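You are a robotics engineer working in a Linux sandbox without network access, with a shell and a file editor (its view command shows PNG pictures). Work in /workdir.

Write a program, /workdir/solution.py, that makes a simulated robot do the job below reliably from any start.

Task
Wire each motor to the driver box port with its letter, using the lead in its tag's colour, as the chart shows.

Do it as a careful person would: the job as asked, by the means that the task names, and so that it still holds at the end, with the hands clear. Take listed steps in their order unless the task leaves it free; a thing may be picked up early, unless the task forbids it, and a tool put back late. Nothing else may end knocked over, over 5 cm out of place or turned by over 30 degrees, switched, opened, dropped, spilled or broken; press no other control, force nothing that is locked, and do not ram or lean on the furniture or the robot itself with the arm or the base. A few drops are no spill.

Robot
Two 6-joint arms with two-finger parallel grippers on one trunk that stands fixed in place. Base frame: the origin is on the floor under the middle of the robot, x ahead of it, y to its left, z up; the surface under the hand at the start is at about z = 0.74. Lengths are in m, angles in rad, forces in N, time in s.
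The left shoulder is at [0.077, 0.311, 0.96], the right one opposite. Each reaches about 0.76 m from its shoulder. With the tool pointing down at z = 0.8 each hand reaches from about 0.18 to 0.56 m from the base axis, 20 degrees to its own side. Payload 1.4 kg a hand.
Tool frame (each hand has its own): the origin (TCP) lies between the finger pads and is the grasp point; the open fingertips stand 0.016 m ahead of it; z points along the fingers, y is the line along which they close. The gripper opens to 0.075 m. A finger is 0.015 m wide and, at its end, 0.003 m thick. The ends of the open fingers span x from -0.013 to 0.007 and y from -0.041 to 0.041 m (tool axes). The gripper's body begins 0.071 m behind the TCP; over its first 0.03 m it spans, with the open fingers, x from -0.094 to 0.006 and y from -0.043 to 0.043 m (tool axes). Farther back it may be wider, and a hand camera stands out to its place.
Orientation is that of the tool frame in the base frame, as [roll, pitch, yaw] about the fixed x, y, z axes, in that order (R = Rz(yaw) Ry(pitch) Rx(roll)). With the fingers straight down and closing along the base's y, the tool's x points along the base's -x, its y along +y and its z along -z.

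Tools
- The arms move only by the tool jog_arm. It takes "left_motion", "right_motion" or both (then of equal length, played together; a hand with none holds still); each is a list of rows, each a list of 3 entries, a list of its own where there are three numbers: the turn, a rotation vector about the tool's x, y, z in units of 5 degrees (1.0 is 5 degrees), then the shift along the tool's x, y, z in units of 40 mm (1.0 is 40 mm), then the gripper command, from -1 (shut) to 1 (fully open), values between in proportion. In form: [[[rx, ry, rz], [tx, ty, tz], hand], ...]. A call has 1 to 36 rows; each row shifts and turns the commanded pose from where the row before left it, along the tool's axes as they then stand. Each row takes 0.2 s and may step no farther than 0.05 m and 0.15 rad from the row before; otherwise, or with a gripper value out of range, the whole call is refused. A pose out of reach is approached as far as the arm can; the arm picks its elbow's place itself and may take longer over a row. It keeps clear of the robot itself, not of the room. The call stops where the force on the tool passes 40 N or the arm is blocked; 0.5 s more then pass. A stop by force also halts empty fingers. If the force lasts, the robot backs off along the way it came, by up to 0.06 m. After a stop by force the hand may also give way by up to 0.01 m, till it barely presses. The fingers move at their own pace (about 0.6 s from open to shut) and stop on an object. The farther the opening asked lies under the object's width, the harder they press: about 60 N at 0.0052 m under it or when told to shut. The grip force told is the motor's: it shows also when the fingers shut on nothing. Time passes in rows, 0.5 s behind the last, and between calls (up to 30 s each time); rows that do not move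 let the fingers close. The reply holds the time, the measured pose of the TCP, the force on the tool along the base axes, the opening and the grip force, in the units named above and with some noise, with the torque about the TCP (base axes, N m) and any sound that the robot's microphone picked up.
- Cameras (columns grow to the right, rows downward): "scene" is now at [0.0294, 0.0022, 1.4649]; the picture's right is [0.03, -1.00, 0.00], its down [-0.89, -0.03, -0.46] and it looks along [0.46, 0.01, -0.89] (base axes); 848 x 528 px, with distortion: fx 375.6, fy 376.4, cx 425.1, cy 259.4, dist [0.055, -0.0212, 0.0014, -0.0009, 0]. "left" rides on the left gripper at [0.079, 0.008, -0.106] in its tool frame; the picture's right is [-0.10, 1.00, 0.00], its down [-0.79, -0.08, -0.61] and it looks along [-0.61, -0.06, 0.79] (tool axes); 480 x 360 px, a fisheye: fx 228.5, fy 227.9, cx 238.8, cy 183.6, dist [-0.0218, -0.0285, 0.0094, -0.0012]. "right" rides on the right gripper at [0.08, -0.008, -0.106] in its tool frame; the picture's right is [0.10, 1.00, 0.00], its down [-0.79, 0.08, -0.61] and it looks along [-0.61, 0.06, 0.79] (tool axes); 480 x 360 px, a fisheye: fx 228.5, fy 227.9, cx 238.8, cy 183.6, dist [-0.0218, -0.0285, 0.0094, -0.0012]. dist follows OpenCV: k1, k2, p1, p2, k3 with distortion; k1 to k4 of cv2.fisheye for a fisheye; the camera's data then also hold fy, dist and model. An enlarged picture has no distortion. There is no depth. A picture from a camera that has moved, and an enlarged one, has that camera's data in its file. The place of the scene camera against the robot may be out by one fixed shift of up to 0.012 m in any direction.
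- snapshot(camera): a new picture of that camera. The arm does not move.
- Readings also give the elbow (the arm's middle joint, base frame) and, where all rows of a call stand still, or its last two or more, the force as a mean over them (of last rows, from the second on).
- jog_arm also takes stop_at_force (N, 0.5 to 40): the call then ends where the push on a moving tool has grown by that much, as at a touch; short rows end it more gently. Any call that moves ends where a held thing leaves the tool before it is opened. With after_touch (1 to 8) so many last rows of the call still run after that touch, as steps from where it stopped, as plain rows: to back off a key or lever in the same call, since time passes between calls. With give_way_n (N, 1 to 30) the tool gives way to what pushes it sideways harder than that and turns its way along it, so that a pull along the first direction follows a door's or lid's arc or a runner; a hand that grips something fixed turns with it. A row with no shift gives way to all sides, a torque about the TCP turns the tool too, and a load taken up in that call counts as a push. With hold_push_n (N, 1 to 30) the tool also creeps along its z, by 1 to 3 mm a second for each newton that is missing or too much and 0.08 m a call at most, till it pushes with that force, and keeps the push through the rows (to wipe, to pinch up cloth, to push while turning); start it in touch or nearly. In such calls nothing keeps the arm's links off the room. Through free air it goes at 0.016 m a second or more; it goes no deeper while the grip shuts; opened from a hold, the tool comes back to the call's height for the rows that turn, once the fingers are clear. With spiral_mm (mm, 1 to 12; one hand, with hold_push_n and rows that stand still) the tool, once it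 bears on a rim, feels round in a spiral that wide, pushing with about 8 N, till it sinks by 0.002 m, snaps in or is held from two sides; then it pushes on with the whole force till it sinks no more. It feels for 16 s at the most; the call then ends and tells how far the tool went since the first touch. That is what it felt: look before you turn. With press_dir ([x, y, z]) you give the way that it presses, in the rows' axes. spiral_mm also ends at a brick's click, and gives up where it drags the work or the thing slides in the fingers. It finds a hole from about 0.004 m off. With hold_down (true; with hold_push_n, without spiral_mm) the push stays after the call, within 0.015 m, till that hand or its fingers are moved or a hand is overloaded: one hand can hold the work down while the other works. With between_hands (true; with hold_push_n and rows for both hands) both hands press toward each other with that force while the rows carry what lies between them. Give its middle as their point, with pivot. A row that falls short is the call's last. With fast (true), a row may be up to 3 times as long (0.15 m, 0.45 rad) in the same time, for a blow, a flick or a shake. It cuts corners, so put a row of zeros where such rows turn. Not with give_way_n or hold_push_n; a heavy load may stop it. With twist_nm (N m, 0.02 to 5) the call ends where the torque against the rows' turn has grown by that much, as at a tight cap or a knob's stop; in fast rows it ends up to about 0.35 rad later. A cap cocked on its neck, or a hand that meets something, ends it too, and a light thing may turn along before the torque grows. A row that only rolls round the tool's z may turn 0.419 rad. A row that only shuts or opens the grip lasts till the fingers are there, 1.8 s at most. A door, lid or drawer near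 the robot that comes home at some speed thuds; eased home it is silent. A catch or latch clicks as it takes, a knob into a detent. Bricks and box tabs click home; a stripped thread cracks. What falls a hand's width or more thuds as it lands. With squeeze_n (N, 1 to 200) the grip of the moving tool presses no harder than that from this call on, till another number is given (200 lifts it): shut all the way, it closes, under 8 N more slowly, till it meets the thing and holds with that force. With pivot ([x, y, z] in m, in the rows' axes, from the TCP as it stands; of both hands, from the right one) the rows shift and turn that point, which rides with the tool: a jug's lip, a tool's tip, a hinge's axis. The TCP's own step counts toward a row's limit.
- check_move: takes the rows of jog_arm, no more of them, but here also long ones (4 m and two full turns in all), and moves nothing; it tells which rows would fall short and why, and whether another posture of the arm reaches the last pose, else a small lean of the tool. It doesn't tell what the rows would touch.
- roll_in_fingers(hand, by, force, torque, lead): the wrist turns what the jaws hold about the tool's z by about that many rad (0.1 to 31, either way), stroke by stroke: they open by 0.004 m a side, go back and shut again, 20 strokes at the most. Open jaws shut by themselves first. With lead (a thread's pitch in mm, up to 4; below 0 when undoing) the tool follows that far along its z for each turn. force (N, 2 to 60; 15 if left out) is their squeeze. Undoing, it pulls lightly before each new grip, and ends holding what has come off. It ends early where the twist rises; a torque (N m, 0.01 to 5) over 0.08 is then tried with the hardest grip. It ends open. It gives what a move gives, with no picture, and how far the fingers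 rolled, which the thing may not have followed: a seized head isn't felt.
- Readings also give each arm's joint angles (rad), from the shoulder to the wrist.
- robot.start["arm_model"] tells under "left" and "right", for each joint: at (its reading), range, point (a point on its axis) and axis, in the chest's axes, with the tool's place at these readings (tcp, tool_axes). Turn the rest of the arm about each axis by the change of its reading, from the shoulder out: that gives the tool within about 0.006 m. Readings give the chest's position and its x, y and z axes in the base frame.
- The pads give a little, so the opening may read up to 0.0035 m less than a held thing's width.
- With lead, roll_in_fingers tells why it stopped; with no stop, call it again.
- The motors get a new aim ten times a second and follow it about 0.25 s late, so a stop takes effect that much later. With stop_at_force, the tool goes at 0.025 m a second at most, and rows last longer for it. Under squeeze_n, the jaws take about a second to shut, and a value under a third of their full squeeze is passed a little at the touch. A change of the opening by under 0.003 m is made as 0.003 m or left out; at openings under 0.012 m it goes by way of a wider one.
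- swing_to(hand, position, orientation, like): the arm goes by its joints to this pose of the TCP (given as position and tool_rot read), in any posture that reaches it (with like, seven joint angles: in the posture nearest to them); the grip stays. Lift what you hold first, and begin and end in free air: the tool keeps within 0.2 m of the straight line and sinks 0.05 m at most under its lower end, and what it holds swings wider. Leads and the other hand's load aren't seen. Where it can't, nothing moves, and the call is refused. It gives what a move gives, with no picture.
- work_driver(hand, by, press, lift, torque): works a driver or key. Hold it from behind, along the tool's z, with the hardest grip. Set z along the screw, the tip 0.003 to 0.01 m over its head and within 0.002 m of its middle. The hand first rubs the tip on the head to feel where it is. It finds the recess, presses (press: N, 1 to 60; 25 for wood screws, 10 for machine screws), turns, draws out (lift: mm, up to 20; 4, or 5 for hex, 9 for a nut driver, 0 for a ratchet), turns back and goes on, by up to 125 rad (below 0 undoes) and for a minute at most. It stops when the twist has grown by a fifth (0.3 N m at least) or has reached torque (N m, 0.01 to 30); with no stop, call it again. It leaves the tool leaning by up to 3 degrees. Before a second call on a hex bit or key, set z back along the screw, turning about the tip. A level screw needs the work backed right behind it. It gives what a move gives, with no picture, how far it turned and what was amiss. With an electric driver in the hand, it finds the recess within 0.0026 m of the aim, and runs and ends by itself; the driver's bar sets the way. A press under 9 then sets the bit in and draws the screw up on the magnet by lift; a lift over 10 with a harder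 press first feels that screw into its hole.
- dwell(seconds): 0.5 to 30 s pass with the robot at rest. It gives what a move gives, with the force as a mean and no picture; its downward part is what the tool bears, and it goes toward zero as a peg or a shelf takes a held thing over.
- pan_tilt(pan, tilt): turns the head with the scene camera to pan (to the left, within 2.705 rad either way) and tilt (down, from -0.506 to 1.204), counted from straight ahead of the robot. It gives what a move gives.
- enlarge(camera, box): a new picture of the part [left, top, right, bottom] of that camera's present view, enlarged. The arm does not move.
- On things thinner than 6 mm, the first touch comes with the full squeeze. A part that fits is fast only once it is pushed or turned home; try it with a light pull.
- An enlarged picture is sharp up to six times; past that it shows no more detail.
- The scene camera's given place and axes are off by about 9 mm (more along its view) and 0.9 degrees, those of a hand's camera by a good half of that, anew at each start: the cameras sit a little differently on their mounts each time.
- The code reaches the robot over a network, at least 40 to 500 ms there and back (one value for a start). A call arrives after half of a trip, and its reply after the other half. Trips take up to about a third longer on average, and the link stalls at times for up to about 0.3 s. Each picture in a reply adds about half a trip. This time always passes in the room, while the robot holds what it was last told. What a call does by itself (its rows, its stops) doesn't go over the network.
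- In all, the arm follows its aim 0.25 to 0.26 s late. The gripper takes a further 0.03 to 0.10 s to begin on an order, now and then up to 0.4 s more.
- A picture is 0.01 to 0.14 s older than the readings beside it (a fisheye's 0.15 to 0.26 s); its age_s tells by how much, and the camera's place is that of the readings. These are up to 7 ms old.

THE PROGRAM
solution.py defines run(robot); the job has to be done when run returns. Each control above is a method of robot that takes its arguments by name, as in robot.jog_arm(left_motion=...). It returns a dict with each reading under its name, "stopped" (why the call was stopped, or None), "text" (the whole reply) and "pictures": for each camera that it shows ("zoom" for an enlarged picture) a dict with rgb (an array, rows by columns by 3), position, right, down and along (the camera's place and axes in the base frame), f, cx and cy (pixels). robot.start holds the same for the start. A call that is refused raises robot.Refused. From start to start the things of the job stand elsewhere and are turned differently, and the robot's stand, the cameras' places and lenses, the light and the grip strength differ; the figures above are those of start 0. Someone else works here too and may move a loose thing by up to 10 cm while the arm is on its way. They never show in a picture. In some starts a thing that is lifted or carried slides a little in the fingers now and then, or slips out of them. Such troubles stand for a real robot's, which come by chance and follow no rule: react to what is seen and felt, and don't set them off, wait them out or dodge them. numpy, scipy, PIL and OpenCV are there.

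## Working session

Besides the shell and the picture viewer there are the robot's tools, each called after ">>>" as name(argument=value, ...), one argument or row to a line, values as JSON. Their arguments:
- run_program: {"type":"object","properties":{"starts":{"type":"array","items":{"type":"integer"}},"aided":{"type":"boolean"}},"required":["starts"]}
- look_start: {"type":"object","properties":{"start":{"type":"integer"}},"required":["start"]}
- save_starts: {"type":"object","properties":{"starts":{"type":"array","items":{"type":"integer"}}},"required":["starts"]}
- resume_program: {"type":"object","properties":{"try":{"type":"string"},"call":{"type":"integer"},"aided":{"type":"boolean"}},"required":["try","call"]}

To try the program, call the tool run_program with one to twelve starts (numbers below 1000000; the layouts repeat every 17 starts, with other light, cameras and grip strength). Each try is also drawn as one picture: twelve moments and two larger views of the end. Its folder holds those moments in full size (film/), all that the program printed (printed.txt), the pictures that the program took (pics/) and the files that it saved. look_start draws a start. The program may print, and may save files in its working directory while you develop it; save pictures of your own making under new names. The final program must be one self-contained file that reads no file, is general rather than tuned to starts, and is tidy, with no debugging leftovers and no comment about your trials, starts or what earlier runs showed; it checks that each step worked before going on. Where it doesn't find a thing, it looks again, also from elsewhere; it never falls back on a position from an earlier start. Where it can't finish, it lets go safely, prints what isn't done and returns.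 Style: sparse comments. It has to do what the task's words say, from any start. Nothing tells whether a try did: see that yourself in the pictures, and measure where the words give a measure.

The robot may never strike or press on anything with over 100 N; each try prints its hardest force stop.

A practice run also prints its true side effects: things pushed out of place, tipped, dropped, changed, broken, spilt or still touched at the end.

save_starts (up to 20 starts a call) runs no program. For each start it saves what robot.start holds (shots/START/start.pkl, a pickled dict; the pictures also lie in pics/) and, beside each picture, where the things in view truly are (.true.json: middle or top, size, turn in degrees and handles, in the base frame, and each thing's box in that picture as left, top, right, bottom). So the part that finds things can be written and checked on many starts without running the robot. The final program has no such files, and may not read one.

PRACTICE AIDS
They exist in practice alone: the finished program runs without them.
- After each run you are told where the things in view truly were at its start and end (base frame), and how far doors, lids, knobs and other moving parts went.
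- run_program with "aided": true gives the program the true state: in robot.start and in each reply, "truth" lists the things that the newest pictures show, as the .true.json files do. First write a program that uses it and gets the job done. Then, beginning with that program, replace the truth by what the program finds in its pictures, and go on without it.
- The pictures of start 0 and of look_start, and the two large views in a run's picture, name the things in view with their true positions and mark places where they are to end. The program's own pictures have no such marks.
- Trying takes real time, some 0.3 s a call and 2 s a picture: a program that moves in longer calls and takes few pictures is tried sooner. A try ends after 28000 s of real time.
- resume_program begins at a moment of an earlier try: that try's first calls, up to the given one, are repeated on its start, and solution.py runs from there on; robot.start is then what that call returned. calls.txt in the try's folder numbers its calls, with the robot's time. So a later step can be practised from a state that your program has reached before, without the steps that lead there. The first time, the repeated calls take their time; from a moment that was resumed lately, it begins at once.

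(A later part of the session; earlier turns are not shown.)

```bash
cd /workdir && cat src/e_hand* src/f_bench*
```

```text
JOINTS = [0, 1, 3, 4, 5, 6]
STIFFNESS = np.array([80.0, 80.0, 80.0, 10.0, 10.0, 10.0])  # N m per rad
DOWNWARD = np.diag([-1.0, 1.0, -1.0])


class Setback(Exception):
    """A step did not go as planned, so the scene has to be looked at anew."""


def leaning(yaw, lean):
    """The tool pointing down and forward by lean, with its camera behind it."""
    return turn([0, 0, yaw]) @ turn([0, -lean, 0]) @ DOWNWARD


def lifted(frame, height):
    return pose(at=(0, 0, height)) @ frame


def between(start, end, share):
    rot = start[:3, :3] @ turn(share * turn_of(start[:3, :3].T @ end[:3, :3]))
    return pose(rot, start[:3, 3] + share * (end[:3, 3] - start[:3, 3]))


def gap(start, end):
    return norm(end[:3, 3] - start[:3, 3]), norm(turn_of(start[:3, :3].T @ end[:3, :3]))


class Arm:
    def __init__(self, start, side):
        model = start["arm_model"][side]
        chest = pose(np.array(start["chest axes"]).T, start["chest position"])
        self.home = np.array(model["at"])[JOINTS]
        self.limits = np.array(model["range"])[JOINTS]
        self.points = apply(chest, np.array(model["point"])[JOINTS])
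        self.axes = unit(np.array(model["axis"])[JOINTS] @ chest[:3, :3].T)
        self.tool = chest @ pose(turn(turn_of(np.array(model["tool_axes"]).T)), model["tcp"])

    def forward(self, angles):
        frame, points, axes = np.eye(4), [], []
        for point, axis, rot in zip(self.points, self.axes, turn(self.axes * (angles - self.home)[:, None])):
            points.append(apply(frame, point))
            axes.append(frame[:3, :3] @ axis)
            frame = frame @ pose(rot, point - rot @ point)
        return frame @ self.tool, np.array(points), np.array(axes)

    def solve(self, target, angles=None):
        """Joint angles for a tool pose, or None where it is out of reach."""
        if angles is None:
            toward = target[:2, 3] - self.points[0, :2]
            swing = np.arctan2(toward[1], toward[0]) * self.axes[0, 2]
            angles = np.array([swing, 0.6, 1.8, 0.4, 1.57, 0.0])
        for _ in range(25):
            frame, points, axes = self.forward(angles)
            miss = np.r_[target[:3, 3] - frame[:3, 3], 0.3 * turn_of(target[:3, :3] @ frame[:3, :3].T)]
            if norm(miss) < 2e-5:
                return angles
            jacobian = np.r_[np.cross(axes, frame[:3, 3] - points).T, 0.3 * axes.T]
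            change = jacobian.T @ np.linalg.solve(jacobian @ jacobian.T + 1e-5 * np.eye(6), miss)
            angles = np.clip(angles + change * min(1.0, 0.6 / np.abs(change).max()), *self.limits.T)
        return None

    def ease(self, target):
        """How far (rad) the pose keeps from the joints' ends and a stretched elbow; below 0 out of reach."""
        angles = self.solve(target)
        if angles is None:
            return -1.0
        room = np.minimum(angles - self.limits[:, 0], self.limits[:, 1] - angles)
        return float(min(3 * room.min(), angles[2] - 0.35))


class Hand:
    """One arm. Poses given to it are true ones; its readings are off by offset and skew."""

    def __init__(self, robot, side):
        self.robot, self.side = robot, side
        self.sign = 1 if side == "left" else -1
        self.arm = Arm(robot.start, side)
        self.read(robot.start)
        self.aim = self.sensed.copy()
        self.order = min(self.opening, FULL_OPENING)
        self.camera = inverse(self.sensed) @ camera_pose(robot.start["pictures"][side])
        self.offset, self.skew, self.lag = np.zeros(3), np.eye(3), np.zeros(3)
        self.held, self.strayed = None, False
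        self.rest = pose(leaning(0, 0.3), (0.2, self.sign * 0.53, 1.0))
        self.gate = pose(leaning(0, 0.2), (0.37, self.sign * 0.33, 0.94))
        self.lens = View(robot.start["pictures"][side])

    def read(self, reply):
        self.reply = reply
        rot = Rotation.from_euler("xyz", reply[self.side + "_tool_rot"]).as_matrix()
        self.sensed = pose(rot, reply[self.side + "_position"])
        self.opening = reply[self.side + "_gripper_width"]

    @property
    def tool(self):
        return pose(self.sensed[:3, :3] @ self.skew, self.sensed[:3, 3] + self.offset)

    def as_read(self, tool):
        return pose(tool[:3, :3] @ self.skew.T, tool[:3, 3] - self.offset)

    def learn(self, tool):
        """Takes in the tool's true pose as a picture showed it."""
        self.skew = self.sensed[:3, :3].T @ tool[:3, :3]
        self.offset = tool[:3, 3] - self.sensed[:3, 3]

    def rows(self, aims):
        grip = float(np.clip(2 * self.order / FULL_OPENING - 1, -1, 1))
        steps = [inverse(start) @ end for start, end in zip([self.aim] + aims, aims)]
        return {self.side + "_motion": [[(turn_of(step[:3, :3]) / np.radians(5)).tolist(), (step[:3, 3] / 0.04).tolist(), grip]
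                                        for step in steps]}

    def jog(self, aims, may_stop=False):
        """Plays a row for each aim, or several where one would be too long; returns what was heard."""
        steps, heard = [], ""
        for start, aim in zip([self.aim] + aims, aims):
            count = max(1, int(np.ceil(np.max(np.divide(gap(start, aim), (0.049, 0.145))))))
            steps += [between(start, aim, (i + 1) / count) for i in range(count)]
        for first in range(0, len(steps), 36):
            batch = steps[first:first + 36]
            reply = self.robot.jog_arm(**self.rows(batch))
            self.read(reply)
            self.aim, heard = batch[-1], heard + str(reply.get("heard", ""))
            if reply["stopped"] or "out of reach" in reply["text"]:
                self.read(self.robot.dwell(seconds=0.6))
                self.aim, self.lag, self.strayed = self.sensed, np.zeros(3), True
                if may_stop:
                    break
                raise Setback(f"the {self.side} arm did not get there: {reply['stopped'] or 'out of reach'}")
        return heard

    def round_body(self, tool):
        """The stops between the hand's rest and a pose that keep the arm off the trunk."""
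        return [self.gate] if self.sign * tool[1, 3] < 0.3 else []

    def could_go(self, *tools):
        """Asks the robot whether the hand can go from rest through these poses and back."""
        aims = [self.as_read(tool) for tool in (*self.round_body(tools[0]), *tools, *self.round_body(tools[-1]), self.rest)]
        try:
            return "fall short" not in self.robot.check_move(**self.rows(aims))["text"]
        except self.robot.Refused:
            return False

    def park(self):
        if gap(self.sensed, self.rest)[0] > 0.05:
            with suppress(Setback):
                self.move(lifted(self.tool, max(0.0, TABLE_Z + 0.1 - self.tool[2, 3])), *self.round_body(self.tool), self.rest)
        if self.strayed:
            self.read(self.robot.swing_to(hand=self.side, position=self.rest[:3, 3].tolist(),
                                          orientation=Rotation.from_matrix(self.rest[:3, :3]).as_euler("xyz").tolist(),
                                          like=np.insert(self.arm.solve(self.rest), 2, 0).tolist()))
            self.strayed = bool(self.reply["stopped"])
            self.aim = self.sensed if self.strayed else self.rest

    def move(self, *tools, speed=0.24, may_stop=False):
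        """Goes through true tool poses on straight lines, starting and ending gently."""
        stops = [self.aim] + [self.as_read(tool) for tool in tools]
        lengths = [max(shift / (0.2 * speed), angle / min(0.14, 0.8 * speed), 1e-6)
                   for shift, angle in itertools.starmap(gap, zip(stops, stops[1:]))]
        marks = np.r_[0, np.cumsum(lengths)]
        count = int(np.ceil(marks[-1] + (1.5 if marks[-1] > 1 else 0)))
        pace = np.minimum(np.minimum(np.arange(count), np.arange(count)[::-1]) * 0.4 + 0.45, 1)
        aims = []
        for mark in np.cumsum(pace) / pace.sum() * marks[-1]:
            leg = min(np.searchsorted(marks, mark), len(lengths)) - 1
            aims.append(between(stops[leg], stops[leg + 1], (mark - marks[leg]) / lengths[leg]))
        self.lag = np.zeros(3)
        self.jog(aims, may_stop)
        if self.strayed:  # after a stop, only a rest in free air tells where the command lies
            self.aim = self.sensed

    def creep(self, tool, tolerance=np.inf):
        """A short step, with the command led by as much as the soft joints have stayed behind."""
        for _ in range(4):
            goal = pose(at=self.lag) @ self.as_read(tool)
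            count = int(gap(self.aim, goal)[0] / 0.015) + 1
            self.jog([between(self.aim, goal, (i + 1) / count) for i in range(count)])
            miss = tool[:3, 3] - self.tool[:3, 3]
            self.lag = np.clip(self.lag + 0.75 * miss, -0.012, 0.012)
            if norm(miss) < tolerance:
                break

    def pressing(self, tool, force, point):
        """The aim at which the joints, bent by a force at point, leave the tool in its pose."""
        angles = self.arm.solve(self.as_read(tool))
        if angles is None:
            raise Setback("the socket is out of reach")
        _, points, axes = self.arm.forward(angles)
        torques = np.cross(axes, point - self.offset - points) @ force
        return pose(at=self.lag) @ self.arm.forward(angles + torques / STIFFNESS)[0]

    def set_opening(self, opening):
        self.order = opening
        self.jog([self.aim], may_stop=True)

    def can_reach(self, *tools):
        return all(self.arm.ease(self.as_read(tool)) > 0.12 for tool in tools)

    def view(self, picture):
        view = View(picture, self.tool @ self.camera)
        for hull in hand_hulls(self.opening):
            block(view, apply(self.tool, hull), 0.8 * MM)
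        return view

    def look(self):
        return self.view(self.robot.snapshot(camera=self.side)["pictures"][self.side])

    def look_closely(self, point, half_width):
        self.lens.camera = self.tool @ self.camera
        middle = np.clip(self.lens.project(point), 60, self.lens.size - 60)
        half = np.clip(half_width * self.lens.focal[0] / norm(point - self.lens.eye), 30, 120)
        box = np.r_[np.maximum(middle - half, 0), np.minimum(middle + half, self.lens.size)]
        return self.view(self.robot.enlarge(camera=self.side, box=[int(v) for v in box])["pictures"]["zoom"])

    def find_fingers(self):
        """Corrects the camera's place on the tool from where it sees the fingertips."""
        view = self.look_closely(apply(self.tool, APEX), self.opening / 2 + 0.025)
        view.camera, view.blocked = self.camera, 0 * view.blocked
        parts = [(finger_edges(self.opening), "grey")]
        toward = unit(APEX - view.eye)
        across = unit(np.cross(toward, FRONT))
        shifts = grid(np.arange(-20, 21, 2), np.arange(-13, 14), np.arange(-13, 14)) * MM
        frame = best_shift(view, parts, np.eye(4), shifts @ [toward, across, np.cross(toward, across)], 0.7 * MM)
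        fit = fit_model([view], lambda eye: parts, frame, [0.01] * 3 + [0.004] * 3, stages=(2, 1.4, 1, 1))
        if fit.share > 0.7:
            self.camera = inverse(fit.frame) @ self.camera
        return fit.share > 0.7
TABLE_Z = 0.74
HEAD_POSES = ((0.0, 1.03), (0.25, 0.95), (-0.25, 0.95), (0.0, 0.8))
TABLE_HALVES = [grid((-0.3, 0.32), ys, [0]) for ys in ((-0.06, 0.66), (-0.66, 0.06))]


class Lead:
    """One connection to make: its two sockets, by their y on the rig, and what was last seen of its lead."""

    def __init__(self, colour, letter, motor, port):
        self.colour, self.letter, self.motor, self.port = colour, letter, motor, port
        self.snapped, self.seated, self.stuck = set(), [], []
        self.plugs, self.points = [], np.zeros((0, 3))
        self.changes_side = None
        self.moves = self.misses = self.asides = 0

    @property
    def empty(self):
        return [y for y in sorted((self.motor, self.port), reverse=True) if y not in self.seated]


class Bench:
    """The table as the head camera shows it. The rig's place in that picture defines the true frame."""

    def __init__(self, robot):
        self.robot = robot
        self.rig, self.leads = None, []
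        self.head_turns = 0

    def picture(self, points=None):
        if points is None:
            view = View(self.robot.snapshot(camera="scene")["pictures"]["scene"])
        else:
            view = View(self.robot.enlarge(camera="scene", box=pixel_box(self.lens, points))["pictures"]["zoom"])
        view.camera = self.correction @ view.camera
        return view

    def find_rig(self, pan, tilt):
        self.robot.pan_tilt(pan=pan, tilt=tilt)
        self.correction = np.eye(4)
        self.lens = self.picture()
        leeway = [0.02] * 5 + [0.05]
        guess = box_candidates(self.lens, TABLE_Z)[0]
        view = self.picture(apply(guess, grid((-0.03, 0.1), (-0.28, 0.28), (0, 0.07))))
        fit = fit_model([view], RigModel(), guess, leeway)
        ports, motors, colours = read_labels([view], fit.frame)
        model = RigModel(ports)
        fit = fit_model([view], model, fit.frame, leeway)
        note('rig', show(fit.frame), '%.2f %d' % (fit.share, fit.support), ports, motors, colours)  #D
        if fit.share < 0.55:
            return False
        if self.rig is None:
            self.rig, self.model = flat(*fit.frame[:2, 3], TABLE_Z, heading(fit.frame)), model
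            self.leads = [Lead(colour, letter, y, PORT_Y[ports.index(letter)])
                          for colour, letter, y in zip(colours, motors, MOTOR_Y)]
        self.correction = self.rig @ inverse(fit.frame)
        self.lens.camera = self.correction @ self.lens.camera
        return True

    def look_anew(self):
        """Turns the head to its next pose that shows the rig."""
        for _ in HEAD_POSES:
            self.head_turns += 1
            if self.find_rig(*HEAD_POSES[(self.head_turns - 1) % len(HEAD_POSES)]):
                return True
        return False

    def seat(self, y):
        return self.rig @ pose(at=(-PLUG_BODY[1, 0], y, SOCKET_Z))

    def local(self, points):
        return apply(inverse(self.rig), points)

    def solids(self):
        """Boxes in the rig's frame: the rig and the plugs that sit in it, with the start of their cables."""
        stub = np.array([(-50, -8, 25), (0, 8, 42)]) * MM
        return np.array(list(RIG_SOLIDS) + [at_y(stub, y) for lead in self.leads for y in lead.seated + lead.stuck])

    def hide_rig(self, view):
        for solid in self.solids():
            block(view, apply(self.rig, corners(solid)), 1.5 * MM)

    def hide_chart(self, view):
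        """Blocks the large pale things in the view; returns the part of the table that they cover."""
        pale = ((view.layer("white") > 1.3 * GREY) & (view.blocked < 0.01)).astype(np.uint8)
        pale = cv2.morphologyEx(pale, cv2.MORPH_CLOSE, np.ones((17, 17), np.uint8))
        pale = cv2.morphologyEx(pale, cv2.MORPH_OPEN, np.ones((19, 19), np.uint8))
        view.blocked[cv2.dilate(pale, np.ones((5, 5), np.uint8)) > 0] = 1
        rows, columns = np.nonzero(pale[::5, ::5])
        points = on_level(view, 5 * np.c_[columns, rows], TABLE_Z) if len(rows) else np.zeros((0, 3))
        return points[self.local(points)[:, 0] > BOX[1, 0] - 0.02]

    def survey(self):
        self.views = [self.picture(apply(self.rig, half)) for half in TABLE_HALVES]
        for lead in self.leads:
            taken = [y for y in (lead.motor, lead.port) if self.shows_plug(lead.colour, self.seat(y))]
            lead.seated = [y for y in taken if self.shortfall(lead.colour, y) < (2.6 if y in lead.snapped else 1.4) * MM]
            lead.stuck = [y for y in taken if y not in lead.seated]
        for view in self.views:
            self.hide_rig(view)
        self.chart = cKDTree(np.concatenate([self.hide_chart(view) for view in self.views])[:, :2])
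        for lead in self.leads:
            points = np.concatenate([coloured_points(view, lead.colour, TABLE_Z + CABLE_RADIUS) for view in self.views])
            points = points[self.local(points)[:, 0] < 0.3]
            if len(points):
                points = points[cKDTree(points).query_ball_point(points, 6 * MM, return_length=True) > 10]
            lead.points, lead.plugs = points, []

    def view_of(self, frame):
        return min(self.views, key=lambda view: norm(view.project(frame[:3, 3]) - view.size / 2))

    def shows_plug(self, colour, plug):
        view = self.view_of(plug)
        top = apply(plug, grid(np.arange(-9, 8, 2) * MM, (-4 * MM, 0, 4 * MM), [PLUG_BODY[1, 2]]))
        share = sample(view.tint(colour), view.project(top)).mean()
        if 0.2 < share < 0.9: note('seated?', colour, share)  #D
        return share > 0.5

    def shortfall(self, colour, y):
        """How far a plug that sits in its socket stands short of home."""
        view = self.view_of(self.seat(y))
        rig = fit_model([view], self.model, self.rig, [0.002] * 3 + [0.005] * 3, stages=(1.4, 1)).frame
        seat = rig @ inverse(self.rig) @ self.seat(y)
        fit = fit_plug(view.only(colour), colour, [seat @ pose(at=(-2 * MM, 0, 0))], [0.005, 0.003, 0.0003, 0.02, 0.02, 0.15])
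        if (inverse(seat) @ fit.frame)[0, 3] < -1.4 * MM: note('short', colour, y, show(inverse(seat) @ fit.frame), fit.share)  #D
        return -(inverse(seat) @ fit.frame)[0, 3]

    def find_plugs(self, lead):
        leeway = [0.01, 0.01, 0.0005, 0.02, 0.02, 0.2]
        fits = [fit for view in self.views for fit in find_plugs(view.only(lead.colour), lead.colour, TABLE_Z, leeway)]
        lead.plugs = []
        for fit in sorted(fits, key=lambda fit: -fit.votes):
            if len(lead.plugs) < len(lead.empty) and all(gap(fit.frame, plug)[0] > 0.011 for plug in lead.plugs):
                lead.plugs.append(flat(*fit.frame[:2, 3], TABLE_Z + PLUG_BODY[1, 2], heading(fit.frame)))
                note('plug', lead.colour, show(inverse(self.rig) @ fit.frame), '%.2f %.2f' % (fit.share, fit.agreement))  #D

    def others(self, lead):
        return np.concatenate([other.points for other in self.leads if other is not lead])

    def distance_to_rig(self, points):
        solids, local = self.solids(), self.local(points)[:, None]
        return norm(np.maximum(np.maximum(solids[:, 0] - local, local - solids[:, 1]), 0)).min(1)

    def clearance(self, points):
        """How near each point comes to the rig, its plugs or the chart."""
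        return np.minimum(self.distance_to_rig(points), self.chart.query(points[:, :2])[0] - 0.008)

    def hides(self, points, eye):
        return hidden_by(self.solids(), self.local(points), self.local(eye), -3 * MM).any()
```

```bash
cd /workdir && cat src/g_plan*
```

```text
PICK_OPENING = 0.032
RIG_END = MOTOR_Y[0] + MOTOR_PLATE[1, 1]
LANE = -0.08  # plugs travel along the rig this far in front of it
TABLE_ROOM = np.array([(-0.21, -0.58), (0.15, 0.58)])
PLUGGING_LEANS = (40, 45, 35)

Carry = namedtuple("Carry", "lead hand grasp plug way socket")
Tow = namedtuple("Tow", "lead hand grip way move")


def plug_grasp(lean):
    """The tool's pose in the plug's frame. It holds the body's rear; with a lean below 0 it faces the cable."""
    yaw, x = (0, -8.5 * MM) if lean > 0 else (np.pi, 6.5 * MM)
    return pose(leaning(yaw, np.radians(abs(lean))), (x, 0, -5 * MM)) @ pose(at=-APEX)


def cable_grasp(lean):
    return pose(leaning(0, np.radians(lean)), (-2 * MM, 0, -CABLE_RADIUS)) @ pose(at=-APEX)


def hand_points(opening):
    """Points all over the fingers, the gripper's body and the camera, in the tool frame."""
    camera = np.r_[grid((0.079, 0.103), (-0.02, 0.02), (-0.138, -0.114)), [(0.009, 0, -0.075)]]
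    pairs = np.array([pair for hull in hand_hulls(opening) + [camera] for pair in itertools.combinations(hull, 2)])
    points = np.concatenate([pairs[:, 0] + share * (pairs[:, 1] - pairs[:, 0]) for share in np.linspace(0, 1, 5)])
    return points[np.unique(np.round(points / (5 * MM)), axis=0, return_index=True)[1]]


OPEN_HAND = hand_points(PICK_OPENING)


def middle_of(plugs):
    nose = np.sum([plug[:3, 0] for plug in plugs], 0)
    return flat(*np.mean([plug[:3, 3] for plug in plugs], 0), np.arctan2(nose[1], nose[0]))


def trailer(hitch, rear, stops):
    """The moves of a stiff thing that slides on its rear while its hitch is led through the stops."""
    length, first = norm((hitch - rear)[:2]), np.arctan2(*(hitch - rear)[1::-1])
    moves, now = [], hitch
    for stop in stops:
        count = int(np.ceil(norm(stop - now) / 0.03))
        for now in np.linspace(now, stop, count + 1)[1:]:
            rear = now - length * unit((now - rear) * (1, 1, 0))
            moves.append(flat(*now, wrap(np.arctan2(*(now - rear)[1::-1]) - first)) @ pose(at=-hitch))
    return moves


class Planner:
    """Chooses hands, grasps and ways from what the bench last showed."""

    def __init__(self, bench, hands):
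        self.bench, self.hands = bench, hands

    def pairs(self, lead, plugs):
        """Each empty socket with its plug: left goes to left, so that the cable neither loops nor twists."""
        across = middle_of(plugs)[:3, 1]
        return dict(zip(lead.empty, sorted(plugs, key=lambda plug: -across @ plug[:3, 3])))

    def passes(self, hand, tools):
        """Whether the hand can go through these poses and keep clear, its far parts by a wider margin."""
        steps = [between(start, end, share) for start, end in zip(tools, tools[1:])
                 for share in np.linspace(0, 1, 2 + int(gap(start, end)[0] / 0.04))[1:]]
        margins = 2 * MM + 0.07 * norm(OPEN_HAND)
        return (all(np.all(self.bench.clearance(apply(tool, OPEN_HAND)) > margins) for tool in tools[:1] + steps)
                and hand.can_reach(*tools[::-1]))

    @staticmethod
    def allowed(hand, grip, tools):
        nearer = pose(at=(-0.015, 0, 0)) @ tools[-1]
        return hand.could_go(lifted(grip, 0.1), lifted(grip, -0.012), *tools, nearer, lifted(nearer, 0.07))

    def grasps(self, plug, leans, side):
        """The hands and grasps that can see a plug and take it up, the hand on that side first."""
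        for hand, lean in itertools.product(sorted(self.hands, key=lambda hand: -hand.sign * side), leans):
            tool = plug @ plug_grasp(lean)
            hidden = self.bench.hides(apply(plug, corners(PLUG_BODY)), (tool @ hand.camera)[:3, 3])
            if not hidden and self.passes(hand, [lifted(tool, 0.05), tool]):
                yield hand, plug_grasp(lean)

    def to_lane(self, plugs, plug):
        """The way for a plug from beside the rig to the lane in front of it."""
        rig, local = self.bench.rig, self.bench.local(np.array([other[:3, 3] for other in plugs]))
        x, y, _ = self.bench.local(plug[:3, 3])
        way = [lifted(plug, 0.03)]
        if x > -0.05 and abs(y) > RIG_END - 0.02:
            outward = np.sign(y) * max(0.0, RIG_END + 0.03 - np.abs(local[:, 1]).min())
            back = max(min(LANE + 0.02 - x, -0.035 - local[:, 0].max()), -0.1 - x)
            way += [pose(at=rig[:3, :3] @ (share * back, outward, 0.035)) @ plug for share in (0.3, 1)]
        return way

    def plug_in(self, lead, plugs, plug, y):
        bench, seat = self.bench, self.bench.seat(y)
        way = self.to_lane(plugs, plug)
        away = bench.local(way[-1][:3, 3])[1] - y
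        if abs(away) > 0.06:
            way.append(bench.rig @ pose(at=(LANE, y + 0.02 * np.sign(away), 0.055)))
        way.append(seat @ pose(at=(-0.045, 0, 0)))
        for hand, grasp in self.grasps(plug, PLUGGING_LEANS, seat[1, 3] + 0.3 * plug[1, 3]):
            tools = [stop @ grasp for stop in way]
            if (hand.can_reach(seat @ pose(at=(0.015, 0, 0)) @ grasp) and self.passes(hand, tools[:-1])
                    and self.allowed(hand, plug @ grasp, tools + [seat @ grasp])):
                return Carry(lead, hand, grasp, plug, way, y)
        return None

    def lay_down(self, lead, plugs, plug, wanted, leans):
        """Takes a plug along the lane to a free place as near to wanted as it can, with its nose to the rig."""
        bench = self.bench
        first = self.to_lane(plugs, plug)
        start = bench.local(first[-1][:3, 3])[1]
        side = 1 if wanted > start else -1
        spots = grid((LANE, LANE - 0.025), wanted + np.arange(-0.2, 0.061, 0.02) * side, np.radians([45, 25, 0, -25, -50]) * side)
        places = [bench.rig @ flat(x, y, PLUG_BODY[1, 2] + 1.5 * MM, yaw) for x, y, yaw in spots]
        along = grid((-0.025, 0, 0.02), [0], [0])
        taken = np.concatenate([bench.others(lead)] + [apply(other, along) for other in plugs if other is not plug])
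        room = distances([apply(place, along) for place in places], taken).min(1)
        swing = side * np.radians(45) * np.clip(abs(wanted - start) / 0.25, 0, 1) * (len(plugs) > 1)
        costs = (np.abs(spots[:, 1] - wanted) + 0.06 * np.abs(spots[:, 2] - swing) + 0.5 * (LANE - spots[:, 0])
                 + 5 * np.maximum(0.03 - room, 0))
        grasps = list(self.grasps(plug, leans, start))
        for index, (hand, grasp) in itertools.product(np.argsort(costs)[:120], grasps):
            way, place = list(first), places[index]
            if abs(spots[index, 1] - start) > 0.2:
                way.append(bench.rig @ flat(LANE, start + 0.17 * side, 0.05, spots[index, 2]))
            way += [lifted(place, 0.04), place]
            tools = [stop @ grasp for stop in way]
            useful = np.any(np.greater(gap(place, plug), (0.04, 0.6)))
            if useful and hand.can_reach(tools[-1]) and self.passes(hand, tools) and self.allowed(hand, plug @ grasp, tools):
                return Carry(lead, hand, grasp, plug, way, None)
        return None

    def by_plug(self, lead, plugs, points):
        """The next move with a plug in the hand, or None. The port comes first, once the other plug is past it."""
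        if len(plugs) != len(lead.empty):
            return None
        local = self.bench.local(np.r_[points, [plug[:3, 3] for plug in plugs]])
        if np.mean((local[:, 0] > 0.02) & (np.abs(local[:, 1]) < RIG_END - 0.01)) > 0.02:
            return None
        pairs, leans = self.pairs(lead, plugs), PLUGGING_LEANS + (25, 10)
        y, side = lead.port if lead.port in pairs else lead.motor, np.sign(lead.motor - lead.port)
        if len(pairs) > 1 and (self.bench.local(pairs[lead.motor][:3, 3])[1] - y) * side < 0.025:
            return self.lay_down(lead, plugs, pairs[lead.motor], y + 0.06 * side, leans)
        in_front = self.bench.local(pairs[y][:3, 3])[0] < 0
        return (self.plug_in(lead, plugs, pairs[y], y)
                or self.lay_down(lead, plugs, pairs[y], y, leans + (-10, -25) * bool(in_front)))

    def push_again(self, lead, y):
        """The move for a plug that sits in its socket but is not home."""
        plug = self.bench.seat(y) @ pose(at=(-4 * MM, 0, 0))
        for hand in sorted(self.hands, key=lambda hand: -hand.sign * plug[1, 3]):
            if hand.can_reach(plug @ plug_grasp(40)):
                return Carry(lead, hand, plug_grasp(40), plug, [], y)
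        return None

    def grips(self, lead):
        """Hands and tool poses on the cable, best first: at its bend, or behind its last loose plug."""
        bench, found = self.bench, []
        ends = [plug[:3, 3] for plug in lead.plugs] or lead.points[[np.argmax(bench.local(lead.points)[:, 0])]]
        frames = strands(lead.points)
        spots = np.array([frame[:3, 3] for frame in frames]).reshape(-1, 3)
        spans, room = distances(spots, ends), distances(spots, bench.others(lead))
        wanted = 0.055 if lead.seated else np.max(spans, initial=0, where=spans < 0.2)
        for frame, span, free in zip(frames, spans, room):
            for yaw, lean in itertools.product((0, np.pi), (15, 25, 35)):
                askew = abs(wrap(heading(frame) + yaw - heading(bench.rig)))
                if span > 0.035 and abs(span - wanted) < 0.08 and askew < 1.8:
                    cost = abs(span - wanted) + 4 * max(0.0, 0.028 - free) + 0.001 * lean + 0.02 * askew
                    found.append((cost, frame @ flat(0, 0, 0, yaw) @ cable_grasp(lean)))
        for (_, tool), hand in itertools.product(sorted(found, key=lambda item: item[0]), self.hands):
            hidden = bench.hides(apply(tool, [APEX]), (lifted(tool, 0.035) @ hand.camera)[:3, 3])
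            if hand.sign * tool[1, 3] > -0.15 and not hidden and self.passes(hand, [lifted(tool, 0.06), tool]):
                yield hand, tool

    def tracks(self, lead, hitch, rear, keep_off):
        """Ways to tow the lead to open ground and out of the outline keep_off, as (cost, moves), best first."""
        bench, found = self.bench, []
        rot, others = bench.rig[:3, :3], cKDTree(bench.others(lead)[:, :2])
        ends = np.array([plug[:3, 3] for plug in lead.plugs] or [rear])
        loose = np.r_[ends, lead.points[distances(lead.points, ends) < norm(hitch - rear) + 0.03][::25]]
        outward = rot[:, 1] * np.sign(bench.local(hitch)[1])
        for out, length, angle in grid((0, 0.06, 0.12), (0.05, 0.09, 0.13, 0.17, 0.21, 0.26), np.radians(np.arange(0, 360, 20))):
            direction = rot @ (np.cos(angle), np.sin(angle), 0)
            stops = [hitch + out * outward, hitch + out * outward + length * direction]
            goal = bench.local(stops[-1])[:2]
            tethered = any(norm(goal - (-0.04, y)) > 0.24 for y in lead.seated)
            if tethered or np.any((goal < TABLE_ROOM[0]) | (goal > TABLE_ROOM[1])) or direction @ unit(hitch - rear) < -0.3:
                continue
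            moves = trailer(hitch, rear, stops)
            trail, after = np.concatenate([apply(move, ends) for move in moves[1:]]), apply(moves[-1], loose)
            ahead = bench.local(trail[-len(ends):])[:, 0]
            cost = out + length + 8 * max(0.0, 0.02 - bench.distance_to_rig(trail).min())
            cost += 4 * max(0.0, 0.045 - bench.distance_to_rig(trail[-len(ends):]).min())
            cost += 4 * max(0.0, -0.15 - ahead.min()) + 3 * max(0.0, ahead.max() - 0.02)
            cost += 5 * max(0.0, 0.025 - others.query(after[:, :2])[0].min(initial=1))
            if keep_off is None:
                cost += 5 * max(0.0, 0.018 - others.query(trail[:, :2])[0].min(initial=1))
            else:
                cost += 8 * max(0.0, 0.03 + depths(after, keep_off).max())
            found.append((cost, moves))
        return sorted(found, key=lambda item: item[0])[:25]

    def tows(self, lead, keep_off=None):
        """Tows that can be made, best first."""
        tried, found = [], []
        for hand, grip in self.grips(lead) if len(lead.points) > 100 else ():
            if any(np.all(np.less(gap(grip, other), (0.02, 0.3))) for other in tried):
                continue
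            hitch = apply(grip, APEX)
            rear = middle_of(lead.plugs)[:3, 3] if lead.plugs else lead.points[np.argmax(distances(lead.points, [hitch]))]
            raised = lifted(turned_about(rear, 0.25 * np.cross(unit(hitch - rear), UP)) @ grip, 0.005)
            for cost, moves in self.tracks(lead, hitch, rear, keep_off):
                way = [move @ raised for move in moves] + [lifted(moves[-1] @ grip, 0.003)]
                found.append((cost + 0.02 * len(tried), Tow(lead, hand, grip, way, moves[-1])))
            tried.append(grip)
            if len(tried) > 8:
                break
        for _, tow in sorted(found, key=lambda item: item[0]):
            if self.passes(tow.hand, [tow.grip] + tow.way[::2] + tow.way[-1:]):
                yield tow

    def by_cable(self, lead, keep_off=None):
        """A tow that leaves the plugs where they can be taken up, if there is one among the best."""
        others = []
        for tow in itertools.islice(self.tows(lead, keep_off), 30):
            plugs = [tow.move @ plug for plug in lead.plugs]
            if keep_off is None and len(plugs) == len(lead.empty) and not self.by_plug(lead, plugs, apply(tow.move, lead.points)):
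                others.append(tow)
            elif self.allowed(tow.hand, tow.grip, tow.way):
                return tow
        return next((tow for tow in others if self.allowed(tow.hand, tow.grip, tow.way)), None)

    def make_room(self, move):
        """A tow that takes aside a loose lead which this move would drag along, or None."""
        bench, lead = self.bench, move.lead
        y = np.median(bench.local(lead.points)[:, 1]) if len(lead.points) else 0.0
        if lead.seated or abs(y) < RIG_END - 0.05:
            return None
        swept = np.r_[lead.points, apply(bench.rig, [(-0.1, np.sign(y) * 0.2, 0)])]
        if isinstance(move, Tow):
            swept = np.r_[swept, apply(move.move, lead.points)]
        for other in bench.leads:
            if other is not lead and not other.seated and other.asides < 2 and np.sum(depths(other.points, swept) > 2 * MM) > 25:
                other.asides += 1
                bench.find_plugs(other)
                return self.by_cable(other, swept)
        return None

    def next_move(self, lead):
        if lead.stuck:
            return self.push_again(lead, lead.stuck[0])
        self.bench.find_plugs(lead)
        ways = [lambda: self.by_plug(lead, lead.plugs, lead.points), lambda: self.by_cable(lead)]
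        if lead.misses % 3 == 2:
            ways.reverse()
        move = ways[0]() or ways[1]()
        return move and (self.make_room(move) or move)
```

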